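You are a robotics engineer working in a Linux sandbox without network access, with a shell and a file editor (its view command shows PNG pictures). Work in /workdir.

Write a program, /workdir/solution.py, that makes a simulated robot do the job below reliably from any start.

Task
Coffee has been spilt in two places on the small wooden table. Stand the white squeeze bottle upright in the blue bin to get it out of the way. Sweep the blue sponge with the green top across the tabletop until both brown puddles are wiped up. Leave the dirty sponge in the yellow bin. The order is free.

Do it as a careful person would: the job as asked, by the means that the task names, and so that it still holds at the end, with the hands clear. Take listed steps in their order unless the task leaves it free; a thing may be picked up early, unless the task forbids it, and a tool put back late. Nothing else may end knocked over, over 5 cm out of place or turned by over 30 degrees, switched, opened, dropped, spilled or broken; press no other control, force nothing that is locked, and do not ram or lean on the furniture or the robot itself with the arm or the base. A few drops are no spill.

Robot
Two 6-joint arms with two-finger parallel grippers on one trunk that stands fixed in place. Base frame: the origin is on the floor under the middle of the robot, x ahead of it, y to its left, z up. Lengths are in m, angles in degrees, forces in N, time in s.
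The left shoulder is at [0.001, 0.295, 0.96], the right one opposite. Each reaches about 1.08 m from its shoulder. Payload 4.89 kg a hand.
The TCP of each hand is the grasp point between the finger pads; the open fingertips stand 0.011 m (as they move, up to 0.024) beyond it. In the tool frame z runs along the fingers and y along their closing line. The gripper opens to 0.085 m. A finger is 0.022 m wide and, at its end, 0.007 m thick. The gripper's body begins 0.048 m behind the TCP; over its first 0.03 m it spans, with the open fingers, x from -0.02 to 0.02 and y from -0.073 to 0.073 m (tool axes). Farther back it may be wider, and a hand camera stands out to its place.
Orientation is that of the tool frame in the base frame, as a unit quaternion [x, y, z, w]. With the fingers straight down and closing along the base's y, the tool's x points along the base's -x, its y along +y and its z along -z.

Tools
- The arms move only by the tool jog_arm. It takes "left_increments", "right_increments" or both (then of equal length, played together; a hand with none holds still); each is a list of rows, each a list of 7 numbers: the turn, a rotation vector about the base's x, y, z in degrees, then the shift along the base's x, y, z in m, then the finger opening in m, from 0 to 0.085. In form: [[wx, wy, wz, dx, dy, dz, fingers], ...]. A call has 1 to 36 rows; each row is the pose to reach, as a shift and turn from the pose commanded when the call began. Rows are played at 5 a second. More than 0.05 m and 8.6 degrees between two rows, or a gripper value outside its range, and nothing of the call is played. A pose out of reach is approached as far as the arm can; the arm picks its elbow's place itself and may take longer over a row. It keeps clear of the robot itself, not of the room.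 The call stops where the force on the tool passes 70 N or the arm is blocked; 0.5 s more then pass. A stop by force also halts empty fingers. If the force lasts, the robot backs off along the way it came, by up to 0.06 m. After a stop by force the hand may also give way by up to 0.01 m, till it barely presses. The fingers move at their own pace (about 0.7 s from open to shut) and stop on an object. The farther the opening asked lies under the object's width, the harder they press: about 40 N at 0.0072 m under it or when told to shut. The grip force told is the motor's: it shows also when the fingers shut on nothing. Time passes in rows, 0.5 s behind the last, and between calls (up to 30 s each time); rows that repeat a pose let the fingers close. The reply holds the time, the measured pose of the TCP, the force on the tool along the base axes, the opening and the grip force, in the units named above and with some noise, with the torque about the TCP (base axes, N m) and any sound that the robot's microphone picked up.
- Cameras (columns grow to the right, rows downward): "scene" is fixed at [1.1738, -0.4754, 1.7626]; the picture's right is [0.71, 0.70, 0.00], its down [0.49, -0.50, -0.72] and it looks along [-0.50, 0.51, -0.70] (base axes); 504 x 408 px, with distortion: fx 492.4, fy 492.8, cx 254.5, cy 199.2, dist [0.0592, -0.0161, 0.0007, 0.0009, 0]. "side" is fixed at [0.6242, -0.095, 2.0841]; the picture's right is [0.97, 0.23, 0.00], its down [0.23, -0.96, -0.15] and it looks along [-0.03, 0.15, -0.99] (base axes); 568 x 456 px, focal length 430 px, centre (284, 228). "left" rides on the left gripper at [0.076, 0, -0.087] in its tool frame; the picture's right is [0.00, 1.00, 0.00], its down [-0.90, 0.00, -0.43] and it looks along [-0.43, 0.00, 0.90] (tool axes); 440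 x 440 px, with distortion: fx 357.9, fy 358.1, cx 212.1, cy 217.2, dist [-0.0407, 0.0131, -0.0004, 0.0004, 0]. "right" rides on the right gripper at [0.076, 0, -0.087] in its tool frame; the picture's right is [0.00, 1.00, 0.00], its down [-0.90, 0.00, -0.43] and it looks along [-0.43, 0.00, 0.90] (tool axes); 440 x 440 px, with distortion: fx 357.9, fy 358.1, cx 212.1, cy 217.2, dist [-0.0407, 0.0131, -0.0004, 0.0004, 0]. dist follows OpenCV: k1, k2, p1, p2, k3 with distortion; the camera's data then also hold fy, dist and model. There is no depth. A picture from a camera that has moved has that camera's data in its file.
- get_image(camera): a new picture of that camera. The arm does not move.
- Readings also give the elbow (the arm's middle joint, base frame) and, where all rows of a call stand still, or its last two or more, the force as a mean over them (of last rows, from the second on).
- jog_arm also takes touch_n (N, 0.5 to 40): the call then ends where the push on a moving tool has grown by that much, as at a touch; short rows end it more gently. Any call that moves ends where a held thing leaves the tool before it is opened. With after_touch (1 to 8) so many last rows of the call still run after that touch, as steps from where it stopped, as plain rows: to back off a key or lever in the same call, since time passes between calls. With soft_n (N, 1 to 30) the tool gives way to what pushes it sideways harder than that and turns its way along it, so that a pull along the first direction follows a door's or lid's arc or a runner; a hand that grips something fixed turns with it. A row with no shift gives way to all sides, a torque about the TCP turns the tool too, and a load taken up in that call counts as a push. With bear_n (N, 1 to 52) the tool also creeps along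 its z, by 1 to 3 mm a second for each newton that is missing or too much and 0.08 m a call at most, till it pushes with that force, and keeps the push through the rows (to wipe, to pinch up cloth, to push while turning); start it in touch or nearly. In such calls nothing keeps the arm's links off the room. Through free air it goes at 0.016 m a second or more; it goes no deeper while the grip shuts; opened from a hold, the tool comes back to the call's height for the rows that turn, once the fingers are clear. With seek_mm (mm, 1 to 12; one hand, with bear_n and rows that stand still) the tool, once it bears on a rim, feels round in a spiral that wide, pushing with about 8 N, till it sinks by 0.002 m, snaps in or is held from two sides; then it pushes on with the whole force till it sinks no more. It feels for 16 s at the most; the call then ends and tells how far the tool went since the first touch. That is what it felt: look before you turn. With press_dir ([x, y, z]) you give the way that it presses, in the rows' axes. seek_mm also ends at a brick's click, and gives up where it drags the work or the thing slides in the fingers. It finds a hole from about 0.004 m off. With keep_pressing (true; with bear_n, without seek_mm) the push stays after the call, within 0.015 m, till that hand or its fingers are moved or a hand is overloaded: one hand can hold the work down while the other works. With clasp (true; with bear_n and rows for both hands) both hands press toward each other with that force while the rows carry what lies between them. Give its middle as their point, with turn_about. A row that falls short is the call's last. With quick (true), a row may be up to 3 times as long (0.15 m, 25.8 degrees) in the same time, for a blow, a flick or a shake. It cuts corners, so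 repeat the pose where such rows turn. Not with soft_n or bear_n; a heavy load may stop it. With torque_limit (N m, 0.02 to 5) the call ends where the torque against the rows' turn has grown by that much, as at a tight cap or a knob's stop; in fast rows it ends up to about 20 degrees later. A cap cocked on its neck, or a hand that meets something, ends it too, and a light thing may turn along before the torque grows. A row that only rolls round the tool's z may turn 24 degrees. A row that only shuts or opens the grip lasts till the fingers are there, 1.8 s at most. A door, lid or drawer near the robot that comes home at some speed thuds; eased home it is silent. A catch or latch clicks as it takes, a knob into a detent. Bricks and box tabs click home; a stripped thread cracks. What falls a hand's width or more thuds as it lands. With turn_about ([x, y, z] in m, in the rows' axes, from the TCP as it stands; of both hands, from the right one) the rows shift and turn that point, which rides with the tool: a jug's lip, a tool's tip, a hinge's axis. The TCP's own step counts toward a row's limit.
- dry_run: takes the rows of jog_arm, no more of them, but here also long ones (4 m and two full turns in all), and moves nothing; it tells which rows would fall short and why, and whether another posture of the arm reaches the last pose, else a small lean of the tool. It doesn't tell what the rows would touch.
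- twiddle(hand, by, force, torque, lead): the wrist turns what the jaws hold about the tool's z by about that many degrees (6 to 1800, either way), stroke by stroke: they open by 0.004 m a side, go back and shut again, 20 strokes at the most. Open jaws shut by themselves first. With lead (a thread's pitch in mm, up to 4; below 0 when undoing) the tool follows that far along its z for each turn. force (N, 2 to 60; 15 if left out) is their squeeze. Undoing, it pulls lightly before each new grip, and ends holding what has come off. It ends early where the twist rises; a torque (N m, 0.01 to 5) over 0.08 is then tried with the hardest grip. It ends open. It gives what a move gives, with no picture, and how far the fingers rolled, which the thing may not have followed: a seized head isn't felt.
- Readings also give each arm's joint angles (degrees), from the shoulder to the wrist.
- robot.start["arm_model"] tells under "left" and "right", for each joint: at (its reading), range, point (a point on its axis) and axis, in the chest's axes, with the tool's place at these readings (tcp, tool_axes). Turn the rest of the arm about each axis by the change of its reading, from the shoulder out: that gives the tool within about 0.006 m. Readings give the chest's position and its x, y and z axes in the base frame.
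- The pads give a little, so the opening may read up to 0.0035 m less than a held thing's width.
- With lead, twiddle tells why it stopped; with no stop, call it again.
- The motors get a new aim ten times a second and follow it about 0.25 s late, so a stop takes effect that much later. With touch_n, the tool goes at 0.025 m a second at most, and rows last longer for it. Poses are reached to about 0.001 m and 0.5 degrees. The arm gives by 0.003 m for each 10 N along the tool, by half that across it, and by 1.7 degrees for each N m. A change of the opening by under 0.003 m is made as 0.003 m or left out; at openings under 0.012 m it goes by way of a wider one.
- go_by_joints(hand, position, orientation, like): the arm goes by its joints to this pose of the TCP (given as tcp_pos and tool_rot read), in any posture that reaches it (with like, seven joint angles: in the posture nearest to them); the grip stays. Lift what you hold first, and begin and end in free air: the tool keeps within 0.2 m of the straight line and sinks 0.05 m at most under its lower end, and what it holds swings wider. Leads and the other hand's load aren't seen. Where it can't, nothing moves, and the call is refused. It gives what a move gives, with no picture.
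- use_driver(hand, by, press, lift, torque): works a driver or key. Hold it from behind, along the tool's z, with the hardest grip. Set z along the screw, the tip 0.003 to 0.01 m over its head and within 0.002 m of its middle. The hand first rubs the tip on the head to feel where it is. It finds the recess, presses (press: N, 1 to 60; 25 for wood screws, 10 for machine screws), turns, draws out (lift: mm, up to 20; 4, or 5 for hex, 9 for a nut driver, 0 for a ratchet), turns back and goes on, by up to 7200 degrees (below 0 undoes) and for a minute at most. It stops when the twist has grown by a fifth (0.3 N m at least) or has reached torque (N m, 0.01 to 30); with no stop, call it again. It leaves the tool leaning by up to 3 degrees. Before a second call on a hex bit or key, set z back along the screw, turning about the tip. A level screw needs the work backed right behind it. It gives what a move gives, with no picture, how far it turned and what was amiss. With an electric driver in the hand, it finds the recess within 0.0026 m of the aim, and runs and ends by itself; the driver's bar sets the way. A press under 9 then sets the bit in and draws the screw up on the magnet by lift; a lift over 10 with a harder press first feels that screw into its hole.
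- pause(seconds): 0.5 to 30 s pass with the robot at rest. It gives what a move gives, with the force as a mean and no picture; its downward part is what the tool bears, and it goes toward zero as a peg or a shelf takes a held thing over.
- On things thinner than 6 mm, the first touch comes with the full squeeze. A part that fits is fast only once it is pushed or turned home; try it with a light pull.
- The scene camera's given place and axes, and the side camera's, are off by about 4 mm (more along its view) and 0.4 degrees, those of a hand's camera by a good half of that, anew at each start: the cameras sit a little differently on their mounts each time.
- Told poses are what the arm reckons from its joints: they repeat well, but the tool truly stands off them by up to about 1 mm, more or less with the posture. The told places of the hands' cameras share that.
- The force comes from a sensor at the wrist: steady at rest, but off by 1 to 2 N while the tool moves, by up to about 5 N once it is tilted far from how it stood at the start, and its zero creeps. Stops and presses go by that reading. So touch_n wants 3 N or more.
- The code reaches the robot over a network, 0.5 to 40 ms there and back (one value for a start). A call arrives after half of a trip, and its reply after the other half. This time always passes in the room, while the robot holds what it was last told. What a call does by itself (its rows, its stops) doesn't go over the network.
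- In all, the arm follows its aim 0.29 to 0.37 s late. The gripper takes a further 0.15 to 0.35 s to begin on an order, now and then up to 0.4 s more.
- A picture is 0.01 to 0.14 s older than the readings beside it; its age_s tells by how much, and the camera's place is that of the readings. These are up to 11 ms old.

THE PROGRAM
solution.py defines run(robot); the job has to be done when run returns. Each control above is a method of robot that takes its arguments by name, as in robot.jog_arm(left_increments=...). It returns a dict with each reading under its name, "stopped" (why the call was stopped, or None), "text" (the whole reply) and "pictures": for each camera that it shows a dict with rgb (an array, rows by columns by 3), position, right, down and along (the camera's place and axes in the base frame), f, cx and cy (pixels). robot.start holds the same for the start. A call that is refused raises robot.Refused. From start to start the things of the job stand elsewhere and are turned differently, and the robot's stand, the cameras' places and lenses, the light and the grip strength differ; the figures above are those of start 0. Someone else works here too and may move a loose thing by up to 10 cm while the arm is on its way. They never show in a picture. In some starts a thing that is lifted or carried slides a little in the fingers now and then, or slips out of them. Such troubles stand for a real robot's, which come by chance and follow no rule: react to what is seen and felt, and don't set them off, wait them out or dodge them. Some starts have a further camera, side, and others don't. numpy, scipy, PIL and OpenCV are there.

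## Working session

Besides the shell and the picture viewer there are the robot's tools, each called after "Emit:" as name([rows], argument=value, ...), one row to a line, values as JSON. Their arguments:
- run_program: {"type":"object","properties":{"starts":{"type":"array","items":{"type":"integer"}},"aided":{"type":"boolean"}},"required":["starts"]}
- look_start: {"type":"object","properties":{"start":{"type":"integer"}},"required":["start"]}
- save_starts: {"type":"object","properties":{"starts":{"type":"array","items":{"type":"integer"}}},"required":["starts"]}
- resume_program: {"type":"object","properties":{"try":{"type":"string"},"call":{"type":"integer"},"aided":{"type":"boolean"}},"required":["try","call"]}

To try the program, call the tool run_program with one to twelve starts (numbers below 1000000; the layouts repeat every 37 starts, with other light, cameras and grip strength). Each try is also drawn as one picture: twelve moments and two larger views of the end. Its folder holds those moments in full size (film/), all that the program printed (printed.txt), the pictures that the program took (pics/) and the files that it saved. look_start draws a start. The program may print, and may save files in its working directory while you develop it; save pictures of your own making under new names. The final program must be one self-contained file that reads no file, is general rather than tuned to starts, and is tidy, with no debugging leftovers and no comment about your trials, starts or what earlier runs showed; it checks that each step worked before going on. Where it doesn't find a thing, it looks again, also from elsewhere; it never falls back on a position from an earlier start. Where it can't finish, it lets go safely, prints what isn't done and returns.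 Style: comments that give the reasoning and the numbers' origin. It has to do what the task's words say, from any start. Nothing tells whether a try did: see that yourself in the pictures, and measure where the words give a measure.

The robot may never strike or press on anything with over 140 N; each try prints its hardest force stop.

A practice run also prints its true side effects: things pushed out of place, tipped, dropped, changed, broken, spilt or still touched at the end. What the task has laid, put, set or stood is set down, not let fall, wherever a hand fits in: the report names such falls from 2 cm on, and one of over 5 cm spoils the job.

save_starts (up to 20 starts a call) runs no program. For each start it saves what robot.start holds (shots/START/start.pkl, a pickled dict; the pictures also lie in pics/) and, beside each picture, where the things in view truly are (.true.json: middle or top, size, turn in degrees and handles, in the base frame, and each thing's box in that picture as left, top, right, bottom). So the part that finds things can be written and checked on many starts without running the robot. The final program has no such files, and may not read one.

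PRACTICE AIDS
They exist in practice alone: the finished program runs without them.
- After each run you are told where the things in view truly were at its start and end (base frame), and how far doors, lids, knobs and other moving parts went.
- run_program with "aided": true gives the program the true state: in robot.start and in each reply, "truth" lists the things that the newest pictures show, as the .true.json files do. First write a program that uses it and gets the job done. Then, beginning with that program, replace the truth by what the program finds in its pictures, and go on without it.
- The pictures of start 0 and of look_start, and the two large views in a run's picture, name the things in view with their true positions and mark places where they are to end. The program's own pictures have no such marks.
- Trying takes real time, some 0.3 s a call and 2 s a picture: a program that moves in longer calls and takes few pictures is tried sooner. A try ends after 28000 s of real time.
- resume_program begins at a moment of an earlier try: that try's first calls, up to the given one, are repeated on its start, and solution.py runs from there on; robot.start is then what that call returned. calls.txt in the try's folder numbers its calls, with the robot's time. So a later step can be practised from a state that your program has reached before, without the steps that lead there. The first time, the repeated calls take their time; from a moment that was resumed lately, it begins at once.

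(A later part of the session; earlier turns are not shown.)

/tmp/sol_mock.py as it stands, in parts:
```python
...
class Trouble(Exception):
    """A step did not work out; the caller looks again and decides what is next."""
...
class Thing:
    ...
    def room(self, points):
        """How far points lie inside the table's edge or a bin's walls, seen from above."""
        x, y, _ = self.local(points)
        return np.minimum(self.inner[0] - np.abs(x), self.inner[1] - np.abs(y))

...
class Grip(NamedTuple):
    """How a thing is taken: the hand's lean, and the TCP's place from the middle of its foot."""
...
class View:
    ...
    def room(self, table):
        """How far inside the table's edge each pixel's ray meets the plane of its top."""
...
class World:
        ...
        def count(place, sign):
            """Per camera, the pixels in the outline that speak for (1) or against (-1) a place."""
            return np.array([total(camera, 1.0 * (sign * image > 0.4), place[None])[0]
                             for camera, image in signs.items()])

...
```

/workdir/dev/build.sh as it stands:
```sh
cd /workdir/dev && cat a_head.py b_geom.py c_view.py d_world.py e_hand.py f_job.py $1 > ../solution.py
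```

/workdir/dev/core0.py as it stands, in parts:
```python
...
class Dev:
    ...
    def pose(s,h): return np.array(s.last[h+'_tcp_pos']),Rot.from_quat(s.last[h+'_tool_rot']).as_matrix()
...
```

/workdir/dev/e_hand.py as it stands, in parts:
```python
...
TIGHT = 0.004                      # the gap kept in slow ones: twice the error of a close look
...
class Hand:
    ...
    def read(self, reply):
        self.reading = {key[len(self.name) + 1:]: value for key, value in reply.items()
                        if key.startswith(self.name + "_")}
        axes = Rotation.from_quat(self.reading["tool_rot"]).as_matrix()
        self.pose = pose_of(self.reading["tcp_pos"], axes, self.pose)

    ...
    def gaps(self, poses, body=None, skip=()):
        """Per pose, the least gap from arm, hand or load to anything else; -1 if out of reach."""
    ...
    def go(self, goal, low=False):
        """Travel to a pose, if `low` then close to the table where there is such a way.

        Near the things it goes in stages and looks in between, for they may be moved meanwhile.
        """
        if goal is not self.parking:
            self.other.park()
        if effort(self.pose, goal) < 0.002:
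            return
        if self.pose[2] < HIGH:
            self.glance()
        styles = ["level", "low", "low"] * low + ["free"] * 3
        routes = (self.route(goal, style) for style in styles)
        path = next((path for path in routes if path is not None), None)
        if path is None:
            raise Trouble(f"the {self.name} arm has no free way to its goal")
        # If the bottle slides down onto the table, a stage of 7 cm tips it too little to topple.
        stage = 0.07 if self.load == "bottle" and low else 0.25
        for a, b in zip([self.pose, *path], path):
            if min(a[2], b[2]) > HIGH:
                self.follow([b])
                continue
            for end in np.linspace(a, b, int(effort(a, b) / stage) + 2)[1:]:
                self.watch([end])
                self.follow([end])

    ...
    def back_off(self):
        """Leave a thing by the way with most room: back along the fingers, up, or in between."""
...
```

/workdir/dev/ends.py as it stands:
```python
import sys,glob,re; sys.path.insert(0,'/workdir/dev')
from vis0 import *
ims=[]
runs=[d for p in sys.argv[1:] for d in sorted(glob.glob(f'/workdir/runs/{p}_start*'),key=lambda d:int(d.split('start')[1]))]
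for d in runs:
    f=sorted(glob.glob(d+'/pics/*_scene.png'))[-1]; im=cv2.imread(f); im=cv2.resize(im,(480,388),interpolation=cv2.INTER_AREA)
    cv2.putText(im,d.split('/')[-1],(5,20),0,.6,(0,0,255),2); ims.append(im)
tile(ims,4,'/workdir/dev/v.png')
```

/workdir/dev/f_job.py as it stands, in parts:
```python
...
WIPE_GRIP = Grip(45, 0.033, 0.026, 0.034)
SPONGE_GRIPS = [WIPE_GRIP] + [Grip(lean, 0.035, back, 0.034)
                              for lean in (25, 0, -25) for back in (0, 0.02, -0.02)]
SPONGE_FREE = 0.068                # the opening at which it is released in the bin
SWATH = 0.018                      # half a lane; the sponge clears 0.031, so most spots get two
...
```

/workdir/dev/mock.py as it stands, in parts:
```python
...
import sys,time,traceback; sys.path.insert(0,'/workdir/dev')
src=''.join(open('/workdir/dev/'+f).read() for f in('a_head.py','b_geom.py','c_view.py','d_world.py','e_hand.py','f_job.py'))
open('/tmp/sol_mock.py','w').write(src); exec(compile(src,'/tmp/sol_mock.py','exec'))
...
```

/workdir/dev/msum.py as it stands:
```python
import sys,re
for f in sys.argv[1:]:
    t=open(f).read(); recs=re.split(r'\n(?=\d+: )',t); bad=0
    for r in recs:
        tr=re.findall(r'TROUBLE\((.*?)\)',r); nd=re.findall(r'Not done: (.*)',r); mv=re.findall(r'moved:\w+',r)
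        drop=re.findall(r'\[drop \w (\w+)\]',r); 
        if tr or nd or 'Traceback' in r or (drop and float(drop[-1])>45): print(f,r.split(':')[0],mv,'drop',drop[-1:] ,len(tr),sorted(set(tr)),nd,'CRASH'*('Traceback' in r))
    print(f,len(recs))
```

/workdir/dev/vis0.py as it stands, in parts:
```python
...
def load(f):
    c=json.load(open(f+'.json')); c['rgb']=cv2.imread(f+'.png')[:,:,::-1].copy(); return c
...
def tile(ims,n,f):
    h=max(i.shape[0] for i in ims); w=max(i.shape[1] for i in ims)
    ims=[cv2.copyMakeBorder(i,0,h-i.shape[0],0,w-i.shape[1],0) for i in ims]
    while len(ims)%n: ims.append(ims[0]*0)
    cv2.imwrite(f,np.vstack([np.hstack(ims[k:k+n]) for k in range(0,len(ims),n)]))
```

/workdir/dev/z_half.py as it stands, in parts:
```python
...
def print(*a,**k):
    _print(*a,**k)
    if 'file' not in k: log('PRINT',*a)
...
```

```bash
cd /workdir/dev && python - <<'EOF'
def sub(f,a,b):
    s=open(f).read(); assert s.count(a)==1,(f,a,s.count(a)); open(f,'w').write(s.replace(a,b))
sub('e_hand.py','''        if path is None:
            raise Trouble(f"the {self.name} arm has no free way to its goal")
''','''        if path is None:
            if self.gaps(self.pose[None])[0] < TIGHT:  # hemmed in: make room for the next attempt
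                self.back_off()
            raise Trouble(f"the {self.name} arm has no free way to its goal")
''')
sub('f_job.py','''SPONGE_GRIPS = [WIPE_GRIP] + [Grip(lean, 0.035, back, 0.034)
                              for lean in (25, 0, -25) for back in (0, 0.02, -0.02)]
''','''# The other grips serve only to move it to where the wiping grip has room.
SPONGE_GRIPS = [WIPE_GRIP,
                *(Grip(lean, 0.035, back, 0.034)
                  for lean in (25, 0, -25) for back in (0, 0.02, -0.02)),
                WIPE_GRIP._replace(back=0.035)]
''')
EOF
(OMP_NUM_THREADS=1 python mock.py 17 2 5 > /tmp/ma.txt 2>&1; OMP_NUM_THREADS=1 python mock.py 15 5 >> /tmp/ma.txt 2>&1; OMP_NUM_THREADS=1 python mock.py 13 2 11 >> /tmp/ma.txt 2>&1) & OMP_NUM_THREADS=1 timeout 560 python mock.py 0 > /tmp/m0.txt 2>&1; wait; python msum.py /tmp/ma.txt /tmp/m0.txt | cut -c1-300; grep -A7 "^11:" /tmp/ma.txt | cut -c1-140;  grep -E "cpu" /tmp/ma.txt | tail -1 | tail -c 300
```

```text
/tmp/ma.txt 5 ['moved:blue'] drop ['24'] 1 ['the right arm has no free way to its goal'] [] 
/tmp/ma.txt 5 ['moved:blue'] drop ['40'] 1 ['the right arm has no free way to its goal'] [] 
/tmp/ma.txt 2 ['moved:sponge'] drop ['17'] 32 ['no hand can get at the sponge'] ['some coffee is still on the table.', 'the sponge is not in the yellow bin.'] 
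/tmp/ma.txt 11 ['moved:yellow'] drop ['inf'] 16 ['no hand can lay the sponge in the yellow bin'] ['the sponge is not in the yellow bin.'] 
/tmp/ma.txt 5
/tmp/m0.txt 37
11: A step had to be given up: no hand can lay the sponge in the yellow bin.
A step had to be given up: no hand can lay the sponge in the yellow bin.
Not done: the sponge is not in the yellow bin.
   176s 69c 62l cpu19 moved:yellow Ll pick:l:bo:55/0.112/h300 Ll Ll pick:l:sp:45/0.033/h260 s270 s270 s270 s285 Ll Ll s60 s60 s45 s45 Ll [dr
{'route': 0.2, 'plan_bottle': 0.1, 'look_at': 0.2, 'pick': 0.1, 'plan_hop': 0.1, 'plan_strokes': 0.9, 'plan_discard': 0.5, 'put_aside': 0.1}
 inf] TROUBLE(no hand can lay the sponge in the yellow bin) [drop l inf] [drop r inf] TROUBLE(no hand can lay the sponge in the yellow bin) [drop l inf] [drop r inf] TROUBLE(no hand can lay the sponge in the yellow bin) [drop l inf] [drop r inf] TROUBLE(no hand can lay the sponge in the yellow bin)
```

```bash
cd /workdir/dev && sh build.sh && cd .. && python -c "import ast;ast.parse(open('solution.py').read())" && awk 'length>100' solution.py | wc -l; grep -nE "open\(|truth|log\(|pickle|FAKE" solution.py; md5sum solution.py; cp solution.py dev/final_a.py; ls runs | grep -E "start10[0-9][0-9]$" | wc -l
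```

```text
0
429:    logs = np.log(rgb + 6)                             # the 6 tames the grain in dark pixels
9c8b10dcfef454d7a2cc850988c25124  solution.py
0
```

Emit:
run_program(starts=[1000,1001,1002,1003,1004,1005,1006,1007,1008,1009,1010,1011])

```text
start 1000: the program ran to its end; ended at 239 s after 251 calls; force stops 0; side effects: none; picture: runs/031_start1000/film.png
truly, at the start (base frame, m): squeeze bottle middle [0.691, -0.073, 1.0], turned -66.0 degrees; parts bin middle [0.774, -0.166, 0.955], turned -135.0 degrees; sponge middle [0.46, -0.054, 0.916]; reject cell bin middle [0.983, 0.085, 0.945], turned -134.0 degrees
truly, at the end (base frame, m): squeeze bottle middle [0.774, -0.166, 1.004], turned -76.0 degrees; parts bin middle [0.774, -0.166, 0.955], turned -135.0 degrees; sponge middle [0.975, 0.086, 0.92]; reject cell bin middle [0.983, 0.085, 0.945], turned -134.0 degrees

start 1001: the program ran to its end; ended at 236 s after 288 calls; force stops 0; side effects: none; picture: runs/031_start1001/film.png
truly, at the start (base frame, m): squeeze bottle middle [0.643, 0.087, 1.0], turned 41.0 degrees; parts bin middle [0.783, -0.211, 0.955], turned -90.0 degrees; sponge middle [0.886, -0.063, 0.916]; reject cell bin middle [1.003, 0.077, 0.945], turned -19.0 degrees
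truly, at the end (base frame, m): squeeze bottle middle [0.783, -0.211, 1.004], turned 31.0 degrees; parts bin middle [0.783, -0.211, 0.955], turned -90.0 degrees; sponge middle [0.999, 0.086, 0.92]; reject cell bin middle [1.003, 0.077, 0.945], turned -19.0 degrees

start 1002: the program ran to its end; ended at 236 s after 280 calls; force stops 0; side effects: none; picture: runs/031_start1002/film.png
truly, at the start (base frame, m): squeeze bottle middle [0.697, -0.107, 1.0], turned -57.0 degrees; parts bin middle [0.883, -0.029, 0.955], turned 149.0 degrees; sponge middle [0.729, -0.298, 0.916]; reject cell bin middle [1.036, 0.162, 0.945], turned -128.0 degrees
truly, at the end (base frame, m): squeeze bottle middle [0.883, -0.027, 1.004], turned -67.0 degrees; parts bin middle [0.883, -0.029, 0.955], turned 149.0 degrees; sponge middle [1.046, 0.184, 0.92]; reject cell bin middle [1.036, 0.162, 0.945], turned -128.0 degrees

start 1003: the program ran to its end; ended at 276 s after 329 calls; force stops 0; side effects: none; picture: runs/031_start1003/film.png
truly, at the start (base frame, m): squeeze bottle middle [0.452, 0.084, 1.0], turned 145.0 degrees; parts bin middle [0.827, -0.096, 0.955], turned -40.0 degrees; sponge middle [0.617, -0.217, 0.916]; reject cell bin middle [1.011, 0.02, 0.945], turned 46.0 degrees
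truly, at the end (base frame, m): squeeze bottle middle [0.829, -0.094, 1.004], turned 126.0 degrees; parts bin middle [0.827, -0.096, 0.955], turned -40.0 degrees; sponge middle [1.008, 0.025, 0.92]; reject cell bin middle [1.011, 0.02, 0.945], turned 46.0 degrees

start 1004: the program ran to its end; ended at 319 s after 375 calls; force stops 0; side effects: none; picture: runs/031_start1004/film.png
truly, at the start (base frame, m): squeeze bottle middle [0.547, -0.06, 1.0], turned 146.0 degrees; parts bin middle [0.807, -0.148, 0.955], turned 137.0 degrees; sponge middle [0.708, -0.259, 0.916]; reject cell bin middle [1.021, 0.019, 0.945], turned 147.0 degrees
truly, at the end (base frame, m): squeeze bottle middle [0.809, -0.147, 1.004], turned 131.0 degrees; parts bin middle [0.807, -0.148, 0.955], turned 137.0 degrees; sponge middle [1.009, 0.012, 0.92]; reject cell bin middle [1.021, 0.019, 0.945], turned 147.0 degrees

start 1005: the program ran to its end; ended at 231 s after 265 calls; force stops 0; side effects: none; picture: runs/031_start1005/film.png
truly, at the start (base frame, m): squeeze bottle middle [0.698, -0.036, 1.0], turned 26.0 degrees; parts bin middle [0.839, -0.088, 0.955], turned -148.0 degrees; sponge middle [0.639, -0.226, 0.916]; reject cell bin middle [1.071, 0.233, 0.945], turned 54.0 degrees
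truly, at the end (base frame, m): squeeze bottle middle [0.838, -0.088, 1.004], turned 25.0 degrees; parts bin middle [0.839, -0.088, 0.955], turned -148.0 degrees; sponge middle [1.078, 0.256, 0.92]; reject cell bin middle [1.071, 0.233, 0.945], turned 54.0 degrees

start 1006: the program ran to its end; ended at 266 s after 309 calls; force stops 0; side effects: none; picture: runs/031_start1006/film.png
truly, at the start (base frame, m): squeeze bottle middle [0.508, 0.132, 1.0], turned -55.0 degrees; parts bin middle [0.831, -0.06, 0.955], turned 45.0 degrees; sponge middle [0.651, -0.169, 0.916]; reject cell bin middle [1.023, 0.111, 0.945], turned 117.0 degrees
truly, at the end (base frame, m): squeeze bottle middle [0.831, -0.059, 1.004], turned -44.0 degrees; parts bin middle [0.831, -0.06, 0.955], turned 45.0 degrees; sponge middle [1.023, 0.085, 0.92]; reject cell bin middle [1.023, 0.111, 0.945], turned 117.0 degrees

start 1007: the program ran to its end; ended at 317 s after 392 calls; force stops 0; side effects: none; picture: runs/031_start1007/film.png
truly, at the start (base frame, m): squeeze bottle middle [0.595, 0.004, 1.0], turned 80.0 degrees; parts bin middle [0.756, -0.237, 0.955], turned -40.0 degrees; sponge middle [0.462, -0.107, 0.916]; reject cell bin middle [1.003, -0.073, 0.945], turned -116.0 degrees
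truly, at the end (base frame, m): squeeze bottle middle [0.756, -0.235, 1.004], turned 84.0 degrees; parts bin middle [0.756, -0.237, 0.955], turned -40.0 degrees; sponge middle [0.989, -0.09, 0.92]; reject cell bin middle [1.003, -0.073, 0.945], turned -116.0 degrees

start 1008: the program ran to its end; ended at 291 s after 351 calls; force stops 0; side effects: none; picture: runs/031_start1008/film.png
truly, at the start (base frame, m): squeeze bottle middle [0.499, 0.07, 1.0], turned 153.0 degrees; parts bin middle [0.807, -0.03, 0.955], turned -42.0 degrees; sponge middle [0.603, -0.2, 0.916]; reject cell bin middle [1.029, 0.25, 0.945], turned 44.0 degrees
truly, at the end (base frame, m): squeeze bottle middle [0.806, -0.031, 1.004], turned 133.0 degrees; parts bin middle [0.807, -0.03, 0.955], turned -42.0 degrees; sponge middle [1.022, 0.252, 0.92]; reject cell bin middle [1.029, 0.25, 0.945], turned 44.0 degrees

start 1009: the program ran to its end; ended at 241 s after 263 calls; force stops 0; side effects: none; picture: runs/031_start1009/film.png
truly, at the start (base frame, m): squeeze bottle middle [0.711, 0.014, 1.0], turned -164.0 degrees; parts bin middle [0.8, -0.114, 0.955], turned -124.0 degrees; sponge middle [0.523, -0.099, 0.916]; reject cell bin middle [1.029, 0.103, 0.945], turned -73.0 degrees
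truly, at the end (base frame, m): squeeze bottle middle [0.799, -0.113, 1.004], turned -175.0 degrees; parts bin middle [0.8, -0.114, 0.955], turned -124.0 degrees; sponge middle [1.03, 0.079, 0.92]; reject cell bin middle [1.029, 0.103, 0.945], turned -73.0 degrees

start 1010: the program ran to its end; ended at 248 s after 278 calls; force stops 0; side effects: none; picture: runs/031_start1010/film.png
truly, at the start (base frame, m): squeeze bottle middle [0.666, 0.086, 1.0], turned -119.0 degrees; parts bin middle [0.948, 0.0, 0.955], turned -136.0 degrees; sponge middle [0.769, -0.237, 0.916]; reject cell bin middle [1.07, 0.182, 0.945], turned -175.0 degrees
truly, at the end (base frame, m): squeeze bottle middle [0.947, 0.001, 1.004], turned -108.0 degrees; parts bin middle [0.948, 0.0, 0.955], turned -136.0 degrees; sponge middle [1.064, 0.162, 0.92]; reject cell bin middle [1.07, 0.182, 0.945], turned -175.0 degrees

start 1011: the program ran to its end; ended at 246 s after 312 calls; force stops 0; side effects: none; picture: runs/031_start1011/film.png
truly, at the start (base frame, m): squeeze bottle middle [0.371, 0.001, 1.0], turned 73.0 degrees; parts bin middle [0.728, -0.102, 0.955], turned -130.0 degrees; sponge middle [0.461, -0.117, 0.916]; reject cell bin middle [0.986, 0.032, 0.945], turned -71.0 degrees
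truly, at the end (base frame, m): squeeze bottle middle [0.729, -0.103, 1.004], turned 84.0 degrees; parts bin middle [0.728, -0.102, 0.955], turned -130.0 degrees; sponge middle [0.983, 0.006, 0.92]; reject cell bin middle [0.986, 0.032, 0.945], turned -71.0 degrees
```

```bash
cd /workdir/dev && head -c 600 ../runs/031_start1000/calls.txt; cat > audit.py <<'EOF'
"""Independent check of a finished try: rectified table before/after, and count of recoveries."""
import sys,glob,json,re,cv2,numpy as np
from vis0 import tile
def rect(f,j,c,half=.22,n=300):
    u=np.linspace(half,-half,n); X,Y=np.meshgrid(c[0]+u,c[1]+u,indexing='ij'); P=np.stack([X,Y,0*X+.9],-1)-j['position']
    q=P@np.array([j['right'],j['down'],j['along']]).T
    K=np.array([[j['f'],0,j['cx']],[0,j.get('fy',j['f']),j['cy']],[0,0,1]])
    px=cv2.projectPoints(q.reshape(-1,3),np.zeros(3),np.zeros(3),K,np.array(j.get('dist',[0.]*5),float))[0].reshape(n,n,2).astype(np.float32)
    return cv2.remap(cv2.imread(f),px,None,cv2.INTER_LINEAR),np.stack([X,Y],-1)
def brown(im):
    l=np.log(cv2.GaussianBlur(im.astype(np.float32),(0,0),1)+6); r=l[...,2]-l[...,1]; y=l[...,1]-l[...,0]
    return r,(r>np.median(r)+.2)&(y<.45+1.2*r)&(im.max(2)>30)
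ims=[]
for d in sorted(glob.glob(f'/workdir/runs/{sys.argv[1]}_start*')):
    out=[];row=[]
    for cam in ('side','scene'):
        fs=sorted(glob.glob(f'{d}/pics/*_{cam}.png'))
        if not fs: continue
        j=json.load(open(fs[0][:-4]+'.json'))
        if not row:
            im,XY=rect(fs[0],j,(.7,-.1),.6,600); m=cv2.morphologyEx(brown(im)[1].astype(np.uint8),cv2.MORPH_OPEN,np.ones((11,11))); c=np.median(XY[m>0],0)
        a,b=rect(fs[0],j,c)[0],rect(fs[-1],j,c)[0]; m=cv2.morphologyEx(brown(a)[1].astype(np.uint8),cv2.MORPH_OPEN,np.ones((9,9)))>0
        out.append(f'{cam}: {m.sum()*2.15:.0f} mm2 -> {(brown(b)[1]&m).sum()*2.15:.0f}'); row+=[a,b] if not row else [b]
    calls=open(d+'/calls.txt').read(); pr=open(d+'/printed.txt').read().strip()
    print(d[-9:],out,'recoveries',len(re.findall(r'pause',calls)),'printed',repr(pr[:200]))
    cv2.putText(row[0],d[-4:],(5,25),0,.8,(0,0,255),2); ims+=[cv2.resize(x,(210,210),interpolation=cv2.INTER_AREA) for x in row]
tile(ims,9,'/workdir/dev/v2.png')
EOF
python audit.py 031; python ends.py 031
```

```text
1 2.1 s dry_run
2 5.4 s jog_arm
3 5.4 s dry_run
4 8.1 s jog_arm
5 8.1 s get_image
6 8.2 s get_image
7 8.6 s dry_run
8 14.1 s jog_arm
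9 14.2 s get_image
10 14.2 s get_image
11 14.2 s get_image
12 14.8 s dry_run
13 20.3 s jog_arm
14 20.3 s get_image
15 20.3 s get_image
16 20.6 s dry_run
17 23.5 s jog_arm
18 23.5 s get_image
19 23.5 s get_image
20 23.7 s dry_run
21 26.6 s jog_arm
22 26.7 s get_image
23 26.7 s get_image
24 26.9 s dry_run
25 29.8 s jog_arm
26 29.8 s get_image
27 29.9 s get_image
28 29.9 s get_image
29 30.2 s dry_run
30 32.1 s jog_arm
31 32.2 s get_image
32 32.2 s get_image
33 37.1 start1000 ['side: 10197 mm2 -> 0', 'scene: 9967 mm2 -> 0'] recoveries 0 printed ''
start1001 ['side: 9933 mm2 -> 0', 'scene: 8867 mm2 -> 0'] recoveries 0 printed ''
start1002 ['side: 9204 mm2 -> 0', 'scene: 7867 mm2 -> 0'] recoveries 0 printed ''
start1003 ['side: 10260 mm2 -> 0', 'scene: 10789 mm2 -> 0'] recoveries 1 printed ''
start1004 ['side: 9350 mm2 -> 0', 'scene: 10210 mm2 -> 0'] recoveries 1 printed ''
start1005 ['side: 8985 mm2 -> 0', 'scene: 9555 mm2 -> 0'] recoveries 0 printed ''
start1006 ['side: 10288 mm2 -> 0', 'scene: 9873 mm2 -> 0'] recoveries 0 printed ''
start1007 ['side: 8533 mm2 -> 0', 'scene: 10238 mm2 -> 0'] recoveries 2 printed ''
start1008 ['side: 9572 mm2 -> 0', 'scene: 4822 mm2 -> 0'] recoveries 0 printed ''
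start1009 ['side: 9965 mm2 -> 0', 'scene: 10322 mm2 -> 0'] recoveries 0 printed ''
start1010 ['side: 9765 mm2 -> 0', 'scene: 9656 mm2 -> 0'] recoveries 0 printed ''
start1011 ['side: 8406 mm2 -> 0', 'scene: 7396 mm2 -> 0'] recoveries 0 printed ''
```

View /workdir/dev/v2.png

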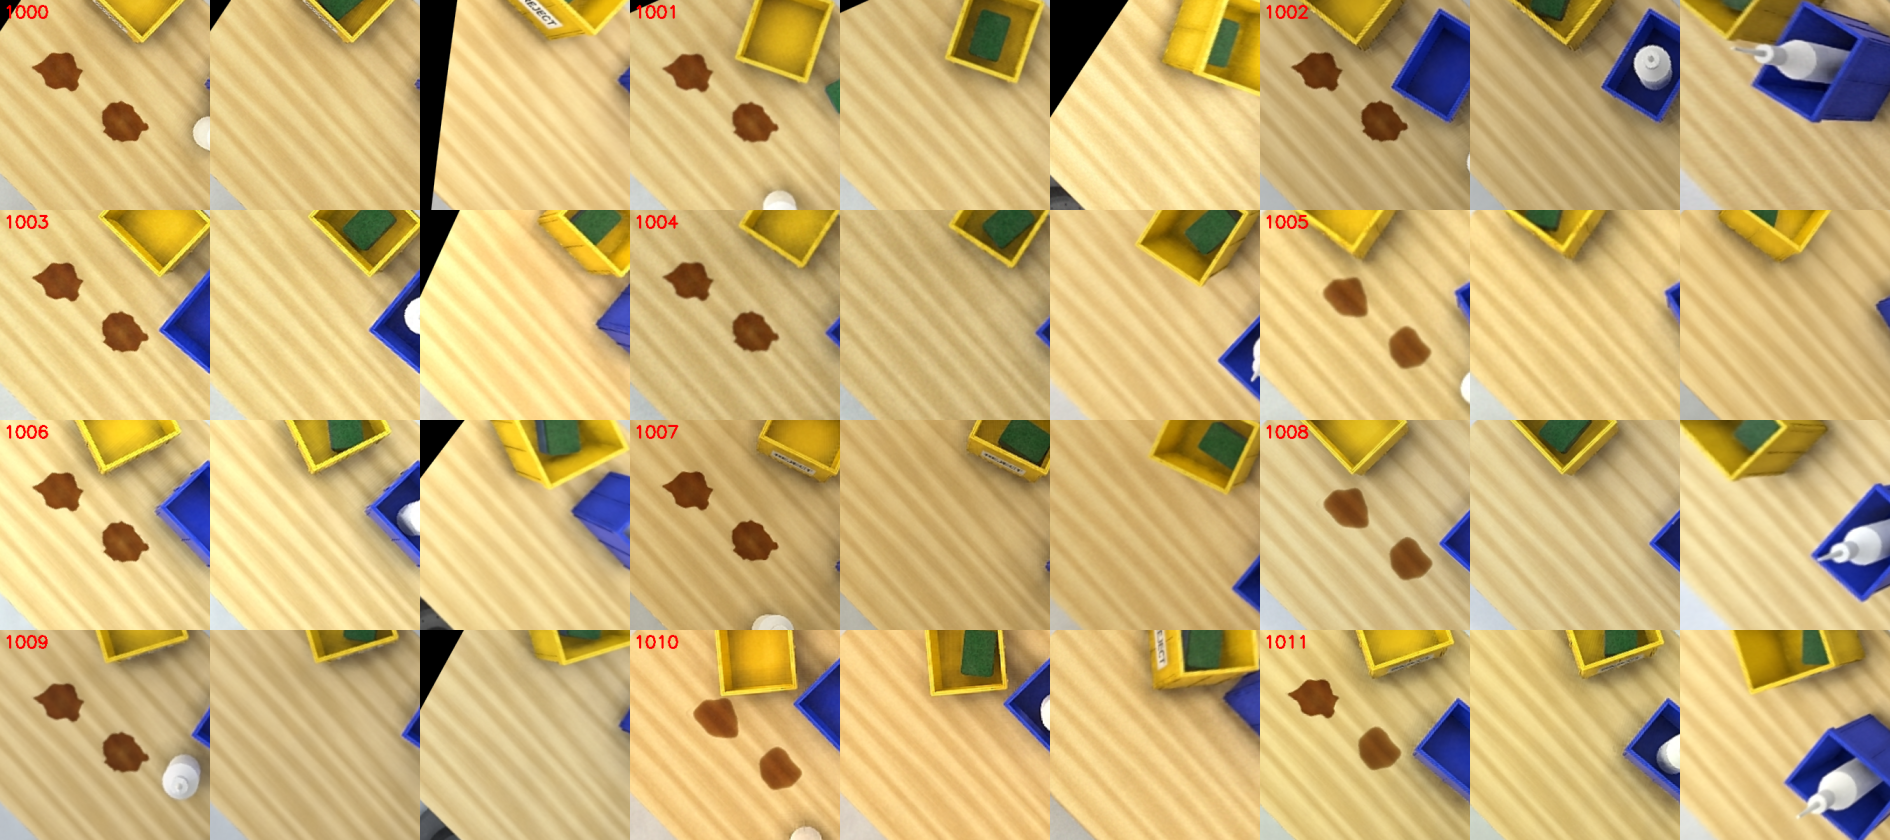

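Emit:
run_program(starts=[1012,1013,1014,1015,1016,1017,1018,1019,1020,1021,1022,1023])

```text
start 1012: the program ran to its end; ended at 264 s after 293 calls; force stops 0; side effects: none; picture: runs/032_start1012/film.png
truly, at the start (base frame, m): squeeze bottle middle [0.53, 0.052, 1.0], turned 96.0 degrees; parts bin middle [0.812, -0.108, 0.955], turned 135.0 degrees; sponge middle [0.697, -0.26, 0.916]; reject cell bin middle [1.022, 0.129, 0.945], turned 121.0 degrees
truly, at the end (base frame, m): squeeze bottle middle [0.812, -0.108, 1.004], turned 75.0 degrees; parts bin middle [0.812, -0.108, 0.955], turned 135.0 degrees; sponge middle [1.024, 0.103, 0.92]; reject cell bin middle [1.022, 0.129, 0.945], turned 121.0 degrees

start 1013: the program ran to its end; ended at 289 s after 342 calls; force stops 0; side effects: none; picture: runs/032_start1013/film.png
truly, at the start (base frame, m): squeeze bottle middle [0.647, 0.135, 1.0], turned -160.0 degrees; parts bin middle [0.723, -0.162, 0.955], turned -171.0 degrees; sponge middle [0.551, -0.005, 0.916]; reject cell bin middle [1.006, 0.086, 0.945], turned 71.0 degrees
truly, at the end (base frame, m): squeeze bottle middle [0.724, -0.163, 1.004], turned -160.0 degrees; parts bin middle [0.723, -0.162, 0.955], turned -171.0 degrees; sponge middle [1.007, 0.095, 0.92]; reject cell bin middle [1.006, 0.086, 0.945], turned 71.0 degrees

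start 1014: the program ran to its end; ended at 228 s after 271 calls; force stops 0; side effects: none; picture: runs/032_start1014/film.png
truly, at the start (base frame, m): squeeze bottle middle [0.572, 0.128, 1.0], turned -97.0 degrees; parts bin middle [0.855, -0.148, 0.955], turned -49.0 degrees; sponge middle [0.684, -0.05, 0.916]; reject cell bin middle [0.973, 0.038, 0.945], turned -131.0 degrees
truly, at the end (base frame, m): squeeze bottle middle [0.854, -0.145, 1.004], turned -117.0 degrees; parts bin middle [0.855, -0.148, 0.955], turned -49.0 degrees; sponge middle [0.968, 0.044, 0.92]; reject cell bin middle [0.973, 0.038, 0.945], turned -131.0 degrees

start 1015: the program ran to its end; ended at 218 s after 246 calls; force stops 0; side effects: none; picture: runs/032_start1015/film.png
truly, at the start (base frame, m): squeeze bottle middle [0.506, -0.076, 1.0], turned 138.0 degrees; parts bin middle [0.698, -0.228, 0.955], turned -64.0 degrees; sponge middle [0.56, 0.11, 0.916]; reject cell bin middle [1.045, 0.188, 0.945], turned -19.0 degrees
truly, at the end (base frame, m): squeeze bottle middle [0.696, -0.23, 1.004], turned 118.0 degrees; parts bin middle [0.698, -0.228, 0.955], turned -64.0 degrees; sponge middle [1.037, 0.206, 0.92]; reject cell bin middle [1.045, 0.188, 0.945], turned -19.0 degrees

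start 1016: the program ran to its end; ended at 282 s after 323 calls; force stops 0; side effects: none; picture: runs/032_start1016/film.png
truly, at the start (base frame, m): squeeze bottle middle [0.68, -0.001, 1.0], turned -49.0 degrees; parts bin middle [0.839, -0.165, 0.955], turned 11.0 degrees; sponge middle [0.617, -0.272, 0.916]; reject cell bin middle [1.06, 0.131, 0.945], turned 61.0 degrees
truly, at the end (base frame, m): squeeze bottle middle [0.838, -0.163, 1.004], turned -48.0 degrees; parts bin middle [0.839, -0.165, 0.955], turned 11.0 degrees; sponge middle [1.06, 0.155, 0.92]; reject cell bin middle [1.06, 0.131, 0.945], turned 61.0 degrees

start 1017: the program ran to its end; ended at 374 s after 423 calls; force stops 0; side effects: none; picture: runs/032_start1017/film.png
truly, at the start (base frame, m): squeeze bottle middle [0.591, 0.002, 1.0], turned 24.0 degrees; parts bin middle [0.729, -0.09, 0.955], turned 140.0 degrees; sponge middle [0.679, -0.321, 0.916]; reject cell bin middle [0.949, -0.014, 0.945], turned -150.0 degrees
truly, at the end (base frame, m): squeeze bottle middle [0.73, -0.09, 1.004], turned 34.0 degrees; parts bin middle [0.729, -0.09, 0.955], turned 140.0 degrees; sponge middle [0.932, -0.02, 0.92]; reject cell bin middle [0.949, -0.014, 0.945], turned -150.0 degrees

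start 1018: the program ran to its end; ended at 237 s after 282 calls; force stops 0; side effects: none; picture: runs/032_start1018/film.png
truly, at the start (base frame, m): squeeze bottle middle [0.57, 0.106, 1.0], turned 26.0 degrees; parts bin middle [0.839, -0.149, 0.955], turned 78.0 degrees; sponge middle [0.588, -0.146, 0.916]; reject cell bin middle [0.979, 0.091, 0.945], turned -40.0 degrees
truly, at the end (base frame, m): squeeze bottle middle [0.837, -0.15, 1.004], turned 14.0 degrees; parts bin middle [0.839, -0.149, 0.955], turned 78.0 degrees; sponge middle [0.978, 0.101, 0.92]; reject cell bin middle [0.979, 0.091, 0.945], turned -40.0 degrees

start 1019: the program ran to its end; ended at 218 s after 248 calls; force stops 0; side effects: none; picture: runs/032_start1019/film.png
truly, at the start (base frame, m): squeeze bottle middle [0.525, -0.087, 1.0], turned -65.0 degrees; parts bin middle [0.78, -0.189, 0.955], turned -113.0 degrees; sponge middle [0.622, -0.022, 0.916]; reject cell bin middle [1.034, 0.092, 0.945], turned -67.0 degrees
truly, at the end (base frame, m): squeeze bottle middle [0.777, -0.19, 1.004], turned -76.0 degrees; parts bin middle [0.78, -0.189, 0.955], turned -113.0 degrees; sponge middle [1.029, 0.073, 0.92]; reject cell bin middle [1.034, 0.092, 0.945], turned -67.0 degrees

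start 1020: the program ran to its end; ended at 272 s after 325 calls; force stops 0; side effects: none; picture: runs/032_start1020/film.png
truly, at the start (base frame, m): squeeze bottle middle [0.48, 0.057, 1.0], turned -25.0 degrees; parts bin middle [0.858, -0.059, 0.955], turned -43.0 degrees; sponge middle [0.751, -0.157, 0.916]; reject cell bin middle [1.022, 0.009, 0.945], turned -47.0 degrees
truly, at the end (base frame, m): squeeze bottle middle [0.856, -0.058, 1.004], turned -44.0 degrees; parts bin middle [0.858, -0.059, 0.955], turned -43.0 degrees; sponge middle [1.028, 0.017, 0.92]; reject cell bin middle [1.022, 0.009, 0.945], turned -47.0 degrees

start 1021: the program ran to its end; ended at 252 s after 295 calls; force stops 0; side effects: none; picture: runs/032_start1021/film.png
truly, at the start (base frame, m): squeeze bottle middle [0.658, 0.169, 1.0], turned -24.0 degrees; parts bin middle [0.766, -0.097, 0.955], turned -154.0 degrees; sponge middle [0.506, -0.053, 0.916]; reject cell bin middle [1.042, 0.144, 0.945], turned -51.0 degrees
truly, at the end (base frame, m): squeeze bottle middle [0.764, -0.096, 1.004], turned -24.0 degrees; parts bin middle [0.766, -0.097, 0.955], turned -154.0 degrees; sponge middle [1.03, 0.154, 0.92]; reject cell bin middle [1.042, 0.144, 0.945], turned -51.0 degrees

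start 1022: the program ran to its end; ended at 391 s after 488 calls; force stops 0; side effects: none; picture: runs/032_start1022/film.png
truly, at the start (base frame, m): squeeze bottle middle [0.605, 0.158, 1.0], turned -38.0 degrees; parts bin middle [0.748, -0.14, 0.955], turned -37.0 degrees; sponge middle [0.607, -0.226, 0.916]; reject cell bin middle [1.046, 0.217, 0.945], turned 76.0 degrees
truly, at the end (base frame, m): squeeze bottle middle [0.747, -0.141, 1.004], turned -97.0 degrees; parts bin middle [0.748, -0.14, 0.955], turned -37.0 degrees; sponge middle [1.037, 0.205, 0.92]; reject cell bin middle [1.046, 0.217, 0.945], turned 76.0 degrees

start 1023: the program ran to its end; ended at 229 s after 280 calls; force stops 0; side effects: none; picture: runs/032_start1023/film.png
truly, at the start (base frame, m): squeeze bottle middle [0.44, 0.037, 1.0], turned 178.0 degrees; parts bin middle [0.873, -0.068, 0.955], turned 149.0 degrees; sponge middle [0.528, -0.072, 0.916]; reject cell bin middle [1.082, 0.187, 0.945], turned 25.0 degrees
truly, at the end (base frame, m): squeeze bottle middle [0.872, -0.07, 1.004], turned 158.0 degrees; parts bin middle [0.873, -0.068, 0.955], turned 149.0 degrees; sponge middle [1.078, 0.18, 0.92]; reject cell bin middle [1.082, 0.187, 0.945], turned 24.0 degrees
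```

Emit:
run_program(starts=[1024,1025,1026,1027,1028,1029,1030,1031,1032,1033,1034,1035])

```text
start 1024: the program ran to its end; ended at 301 s after 364 calls; force stops 0; side effects: none; picture: runs/033_start1024/film.png
truly, at the start (base frame, m): squeeze bottle middle [0.916, 0.078, 1.0], turned 1.0 degrees; parts bin middle [0.533, 0.277, 0.955], turned 91.0 degrees; sponge middle [0.651, 0.119, 0.916]; reject cell bin middle [0.532, -0.285, 0.945], turned 96.0 degrees
truly, at the end (base frame, m): squeeze bottle middle [0.529, 0.281, 1.004], turned 22.0 degrees; parts bin middle [0.533, 0.277, 0.955], turned 90.0 degrees; sponge middle [0.516, -0.284, 0.92]; reject cell bin middle [0.532, -0.285, 0.945], turned 96.0 degrees

start 1025: the program ran to its end; ended at 299 s after 347 calls; force stops 0; side effects: none; picture: runs/033_start1025/film.png
truly, at the start (base frame, m): squeeze bottle middle [0.648, 0.038, 1.0], turned -139.0 degrees; parts bin middle [0.721, -0.249, 0.955], turned -117.0 degrees; sponge middle [0.546, -0.1, 0.916]; reject cell bin middle [0.974, -0.03, 0.945], turned -126.0 degrees
truly, at the end (base frame, m): squeeze bottle middle [0.722, -0.249, 1.004], turned -149.0 degrees; parts bin middle [0.721, -0.249, 0.955], turned -117.0 degrees; sponge middle [0.971, -0.012, 0.92]; reject cell bin middle [0.974, -0.03, 0.945], turned -126.0 degrees

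start 1026: the program ran to its end; ended at 209 s after 241 calls; force stops 0; side effects: none; picture: runs/033_start1026/film.png
truly, at the start (base frame, m): squeeze bottle middle [0.559, 0.144, 1.0], turned 138.0 degrees; parts bin middle [0.75, -0.093, 0.955], turned 48.0 degrees; sponge middle [0.589, -0.047, 0.916]; reject cell bin middle [1.038, 0.074, 0.945], turned -108.0 degrees
truly, at the end (base frame, m): squeeze bottle middle [0.75, -0.092, 1.004], turned 139.0 degrees; parts bin middle [0.75, -0.093, 0.955], turned 48.0 degrees; sponge middle [1.022, 0.063, 0.92]; reject cell bin middle [1.038, 0.074, 0.945], turned -108.0 degrees

start 1027: the program ran to its end; ended at 266 s after 299 calls; force stops 0; side effects: none; picture: runs/033_start1027/film.png
truly, at the start (base frame, m): squeeze bottle middle [0.479, -0.25, 1.0], turned 18.0 degrees; parts bin middle [0.512, -0.641, 0.955], turned -109.0 degrees; sponge middle [0.342, -0.412, 0.916]; reject cell bin middle [0.926, -0.652, 0.945], turned 139.0 degrees
truly, at the end (base frame, m): squeeze bottle middle [0.513, -0.642, 1.004], turned 28.0 degrees; parts bin middle [0.512, -0.641, 0.955], turned -109.0 degrees; sponge middle [0.919, -0.654, 0.92]; reject cell bin middle [0.926, -0.652, 0.945], turned 139.0 degrees

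start 1028: the program ran to its end; ended at 254 s after 296 calls; force stops 0; side effects: none; picture: runs/033_start1028/film.png
truly, at the start (base frame, m): squeeze bottle middle [0.508, 0.009, 1.0], turned 174.0 degrees; parts bin middle [0.829, -0.102, 0.955], turned 43.0 degrees; sponge middle [0.549, -0.137, 0.916]; reject cell bin middle [1.066, 0.144, 0.945], turned -80.0 degrees
truly, at the end (base frame, m): squeeze bottle middle [0.827, -0.102, 1.004], turned -176.0 degrees; parts bin middle [0.829, -0.102, 0.955], turned 43.0 degrees; sponge middle [1.059, 0.122, 0.92]; reject cell bin middle [1.066, 0.144, 0.945], turned -80.0 degrees

start 1029: the program ran to its end; ended at 284 s after 319 calls; force stops 0; side effects: none; picture: runs/033_start1029/film.png
truly, at the start (base frame, m): squeeze bottle middle [0.833, 0.147, 1.0], turned -169.0 degrees; parts bin middle [0.532, 0.187, 0.955], turned 100.0 degrees; sponge middle [0.851, 0.268, 0.916]; reject cell bin middle [0.57, -0.331, 0.945], turned 98.0 degrees
truly, at the end (base frame, m): squeeze bottle middle [0.531, 0.186, 1.004], turned 161.0 degrees; parts bin middle [0.532, 0.187, 0.955], turned 100.0 degrees; sponge middle [0.562, -0.332, 0.92]; reject cell bin middle [0.57, -0.331, 0.945], turned 98.0 degrees

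start 1030: the program ran to its end; ended at 261 s after 299 calls; force stops 0; side effects: none; picture: runs/033_start1030/film.png
truly, at the start (base frame, m): squeeze bottle middle [0.503, 0.182, 1.0], turned 91.0 degrees; parts bin middle [0.834, 0.037, 0.955], turned -130.0 degrees; sponge middle [0.639, -0.148, 0.916]; reject cell bin middle [0.986, 0.169, 0.945], turned -142.0 degrees
truly, at the end (base frame, m): squeeze bottle middle [0.833, 0.039, 1.004], turned 101.0 degrees; parts bin middle [0.834, 0.037, 0.955], turned -129.0 degrees; sponge middle [0.983, 0.176, 0.92]; reject cell bin middle [0.986, 0.169, 0.945], turned -142.0 degrees

start 1031: the program ran to its end; ended at 239 s after 258 calls; force stops 0; side effects: none; picture: runs/033_start1031/film.png
truly, at the start (base frame, m): squeeze bottle middle [0.491, -0.353, 1.0], turned 100.0 degrees; parts bin middle [0.52, -0.64, 0.955], turned 98.0 degrees; sponge middle [0.303, -0.564, 0.916]; reject cell bin middle [0.874, -0.655, 0.945], turned -19.0 degrees
truly, at the end (base frame, m): squeeze bottle middle [0.52, -0.641, 1.004], turned 111.0 degrees; parts bin middle [0.52, -0.64, 0.955], turned 98.0 degrees; sponge middle [0.874, -0.649, 0.92]; reject cell bin middle [0.874, -0.655, 0.945], turned -20.0 degrees

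start 1032: the program ran to its end; ended at 214 s after 255 calls; force stops 0; side effects: none; picture: runs/033_start1032/film.png
truly, at the start (base frame, m): squeeze bottle middle [0.4, 0.036, 1.0], turned 22.0 degrees; parts bin middle [0.74, -0.158, 0.955], turned -35.0 degrees; sponge middle [0.466, -0.122, 0.916]; reject cell bin middle [1.019, 0.005, 0.945], turned 32.0 degrees
truly, at the end (base frame, m): squeeze bottle middle [0.744, -0.156, 1.004], turned 2.0 degrees; parts bin middle [0.74, -0.158, 0.955], turned -35.0 degrees; sponge middle [1.031, 0.026, 0.92]; reject cell bin middle [1.019, 0.005, 0.945], turned 32.0 degrees

start 1033: the program ran to its end; ended at 253 s after 310 calls; force stops 0; side effects: none; picture: runs/033_start1033/film.png
truly, at the start (base frame, m): squeeze bottle middle [0.521, -0.101, 1.0], turned 116.0 degrees; parts bin middle [0.786, -0.223, 0.955], turned 143.0 degrees; sponge middle [0.637, -0.057, 0.916]; reject cell bin middle [0.896, -0.036, 0.945], turned -63.0 degrees
truly, at the end (base frame, m): squeeze bottle middle [0.787, -0.222, 1.004], turned 86.0 degrees; parts bin middle [0.786, -0.223, 0.955], turned 143.0 degrees; sponge middle [0.89, -0.042, 0.92]; reject cell bin middle [0.896, -0.036, 0.945], turned -63.0 degrees

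start 1034: the program ran to its end; ended at 308 s after 364 calls; force stops 0; side effects: none; picture: runs/033_start1034/film.png
truly, at the start (base frame, m): squeeze bottle middle [0.373, 0.047, 1.0], turned 129.0 degrees; parts bin middle [0.735, -0.191, 0.955], turned 21.0 degrees; sponge middle [0.531, -0.035, 0.916]; reject cell bin middle [0.863, 0.013, 0.945], turned 177.0 degrees
truly, at the end (base frame, m): squeeze bottle middle [0.734, -0.192, 1.004], turned 144.0 degrees; parts bin middle [0.735, -0.191, 0.955], turned 21.0 degrees; sponge middle [0.861, 0.019, 0.92]; reject cell bin middle [0.863, 0.013, 0.945], turned 177.0 degrees

start 1035: the program ran to its end; ended at 192 s after 217 calls; force stops 0; side effects: none; picture: runs/033_start1035/film.png
truly, at the start (base frame, m): squeeze bottle middle [0.506, -0.038, 1.0], turned 148.0 degrees; parts bin middle [0.76, -0.153, 0.955], turned -173.0 degrees; sponge middle [0.373, 0.051, 0.916]; reject cell bin middle [1.015, 0.17, 0.945], turned 67.0 degrees
truly, at the end (base frame, m): squeeze bottle middle [0.762, -0.154, 1.004], turned 157.0 degrees; parts bin middle [0.76, -0.153, 0.955], turned -173.0 degrees; sponge middle [1.01, 0.172, 0.92]; reject cell bin middle [1.015, 0.17, 0.945], turned 67.0 degrees
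```

```bash
cd /workdir/dev && md5sum ../solution.py && python audit.py 032 && cp v2.png v2_032.png && python audit.py 033 && cp v2.png v2_033.png; cat audit.py; ls /workdir
```

```text
9c8b10dcfef454d7a2cc850988c25124  ../solution.py
start1012 ['side: 9357 mm2 -> 0', 'scene: 10453 mm2 -> 0'] recoveries 0 printed ''
start1013 ['side: 9585 mm2 -> 0', 'scene: 10247 mm2 -> 0'] recoveries 2 printed ''
start1014 ['side: 10068 mm2 -> 0', 'scene: 9993 mm2 -> 0'] recoveries 0 printed ''
start1015 ['side: 10126 mm2 -> 0', 'scene: 9901 mm2 -> 0'] recoveries 0 printed ''
start1016 ['side: 10142 mm2 -> 0', 'scene: 9290 mm2 -> 0'] recoveries 0 printed ''
start1017 ['side: 10354 mm2 -> 0', 'scene: 8540 mm2 -> 0'] recoveries 0 printed ''
start1018 ['side: 10445 mm2 -> 0', 'scene: 8811 mm2 -> 0'] recoveries 0 printed ''
start1019 ['side: 7342 mm2 -> 0', 'scene: 9000 mm2 -> 0'] recoveries 0 printed ''
start1020 ['side: 10025 mm2 -> 0', 'scene: 4915 mm2 -> 0'] recoveries 0 printed ''
start1021 ['side: 9258 mm2 -> 0', 'scene: 9785 mm2 -> 0'] recoveries 0 printed ''
start1022 ['side: 9140 mm2 -> 0', 'scene: 8606 mm2 -> 0'] recoveries 2 printed ''
start1023 ['side: 10019 mm2 -> 0', 'scene: 10365 mm2 -> 0'] recoveries 0 printed ''
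start1024 ['side: 10290 mm2 -> 0', 'scene: 10705 mm2 -> 0'] recoveries 0 printed ''
start1025 ['side: 10170 mm2 -> 0', 'scene: 10434 mm2 -> 0'] recoveries 0 printed ''
start1026 ['side: 10178 mm2 -> 0', 'scene: 10180 mm2 -> 0'] recoveries 0 printed ''
start1027 ['side: 8269 mm2 -> 0', 'scene: 10122 mm2 -> 0'] recoveries 0 printed ''
start1028 ['side: 10335 mm2 -> 0', 'scene: 10200 mm2 -> 0'] recoveries 0 printed ''
start1029 ['side: 10086 mm2 -> 0', 'scene: 10163 mm2 -> 0'] recoveries 0 printed ''
start1030 ['side: 9649 mm2 -> 0', 'scene: 1819 mm2 -> 0'] recoveries 0 printed ''
start1031 ['side: 10180 mm2 -> 0', 'scene: 9469 mm2 -> 0'] recoveries 0 printed ''
start1032 ['side: 9013 mm2 -> 0', 'scene: 10191 mm2 -> 0'] recoveries 0 printed ''
start1033 ['side: 10167 mm2 -> 0', 'scene: 10406 mm2 -> 0'] recoveries 0 printed ''
start1034 ['side: 10176 mm2 -> 0', 'scene: 9071 mm2 -> 0'] recoveries 0 printed ''
start1035 ['side: 10060 mm2 -> 0', 'scene: 9630 mm2 -> 0'] recoveries 0 printed ''
"""Independent check of a finished try: rectified table before/after, and count of recoveries."""
import sys,glob,json,re,cv2,numpy as np
from vis0 import tile
def rect(f,j,c,half=.22,n=300):
    u=np.linspace(half,-half,n); X,Y=np.meshgrid(c[0]+u,c[1]+u,indexing='ij'); P=np.stack([X,Y,0*X+.9],-1)-j['position']
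    q=P@np.array([j['right'],j['down'],j['along']]).T
    K=np.array([[j['f'],0,j['cx']],[0,j.get('fy',j['f']),j['cy']],[0,0,1]])
    px=cv2.projectPoints(q.reshape(-1,3),np.zeros(3),np.zeros(3),K,np.array(j.get('dist',[0.]*5),float))[0].reshape(n,n,2).astype(np.float32)
    return cv2.remap(cv2.imread(f),px,None,cv2.INTER_LINEAR),np.stack([X,Y],-1)
def brown(im):
    l=np.log(cv2.GaussianBlur(im.astype(np.float32),(0,0),1)+6); r=l[...,2]-l[...,1]; y=l[...,1]-l[...,0]
    return r,(r>np.median(r)+.2)&(y<.45+1.2*r)&(im.max(2)>30)
ims=[]
for d in sorted(glob.glob(f'/workdir/runs/{sys.argv[1]}_start*')):
    out=[];row=[]
    for cam in ('side','scene'):
        fs=sorted(glob.glob(f'{d}/pics/*_{cam}.png'))
        if not fs: continue
        j=json.load(open(fs[0][:-4]+'.json'))
        if not row:
            im,XY=rect(fs[0],j,(.7,-.1),.6,600); m=cv2.morphologyEx(brown(im)[1].astype(np.uint8),cv2.MORPH_OPEN,np.ones((11,11))); c=np.median(XY[m>0],0)
        a,b=rect(fs[0],j,c)[0],rect(fs[-1],j,c)[0]; m=cv2.morphologyEx(brown(a)[1].astype(np.uint8),cv2.MORPH_OPEN,np.ones((9,9)))>0
        out.append(f'{cam}: {m.sum()*2.15:.0f} mm2 -> {(brown(b)[1]&m).sum()*2.15:.0f}'); row+=[a,b] if not row else [b]
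    calls=open(d+'/calls.txt').read(); pr=open(d+'/printed.txt').read().strip()
    print(d[-9:],out,'recoveries',len(re.findall(r'pause',calls)),'printed',repr(pr[:200]))
    cv2.putText(row[0],d[-4:],(5,25),0,.8,(0,0,255),2); ims+=[cv2.resize(x,(210,210),interpolation=cv2.INTER_AREA) for x in row]
tile(ims,9,'/workdir/dev/v2.png')
dev
pics
runs
shots
solution.py
start0
```

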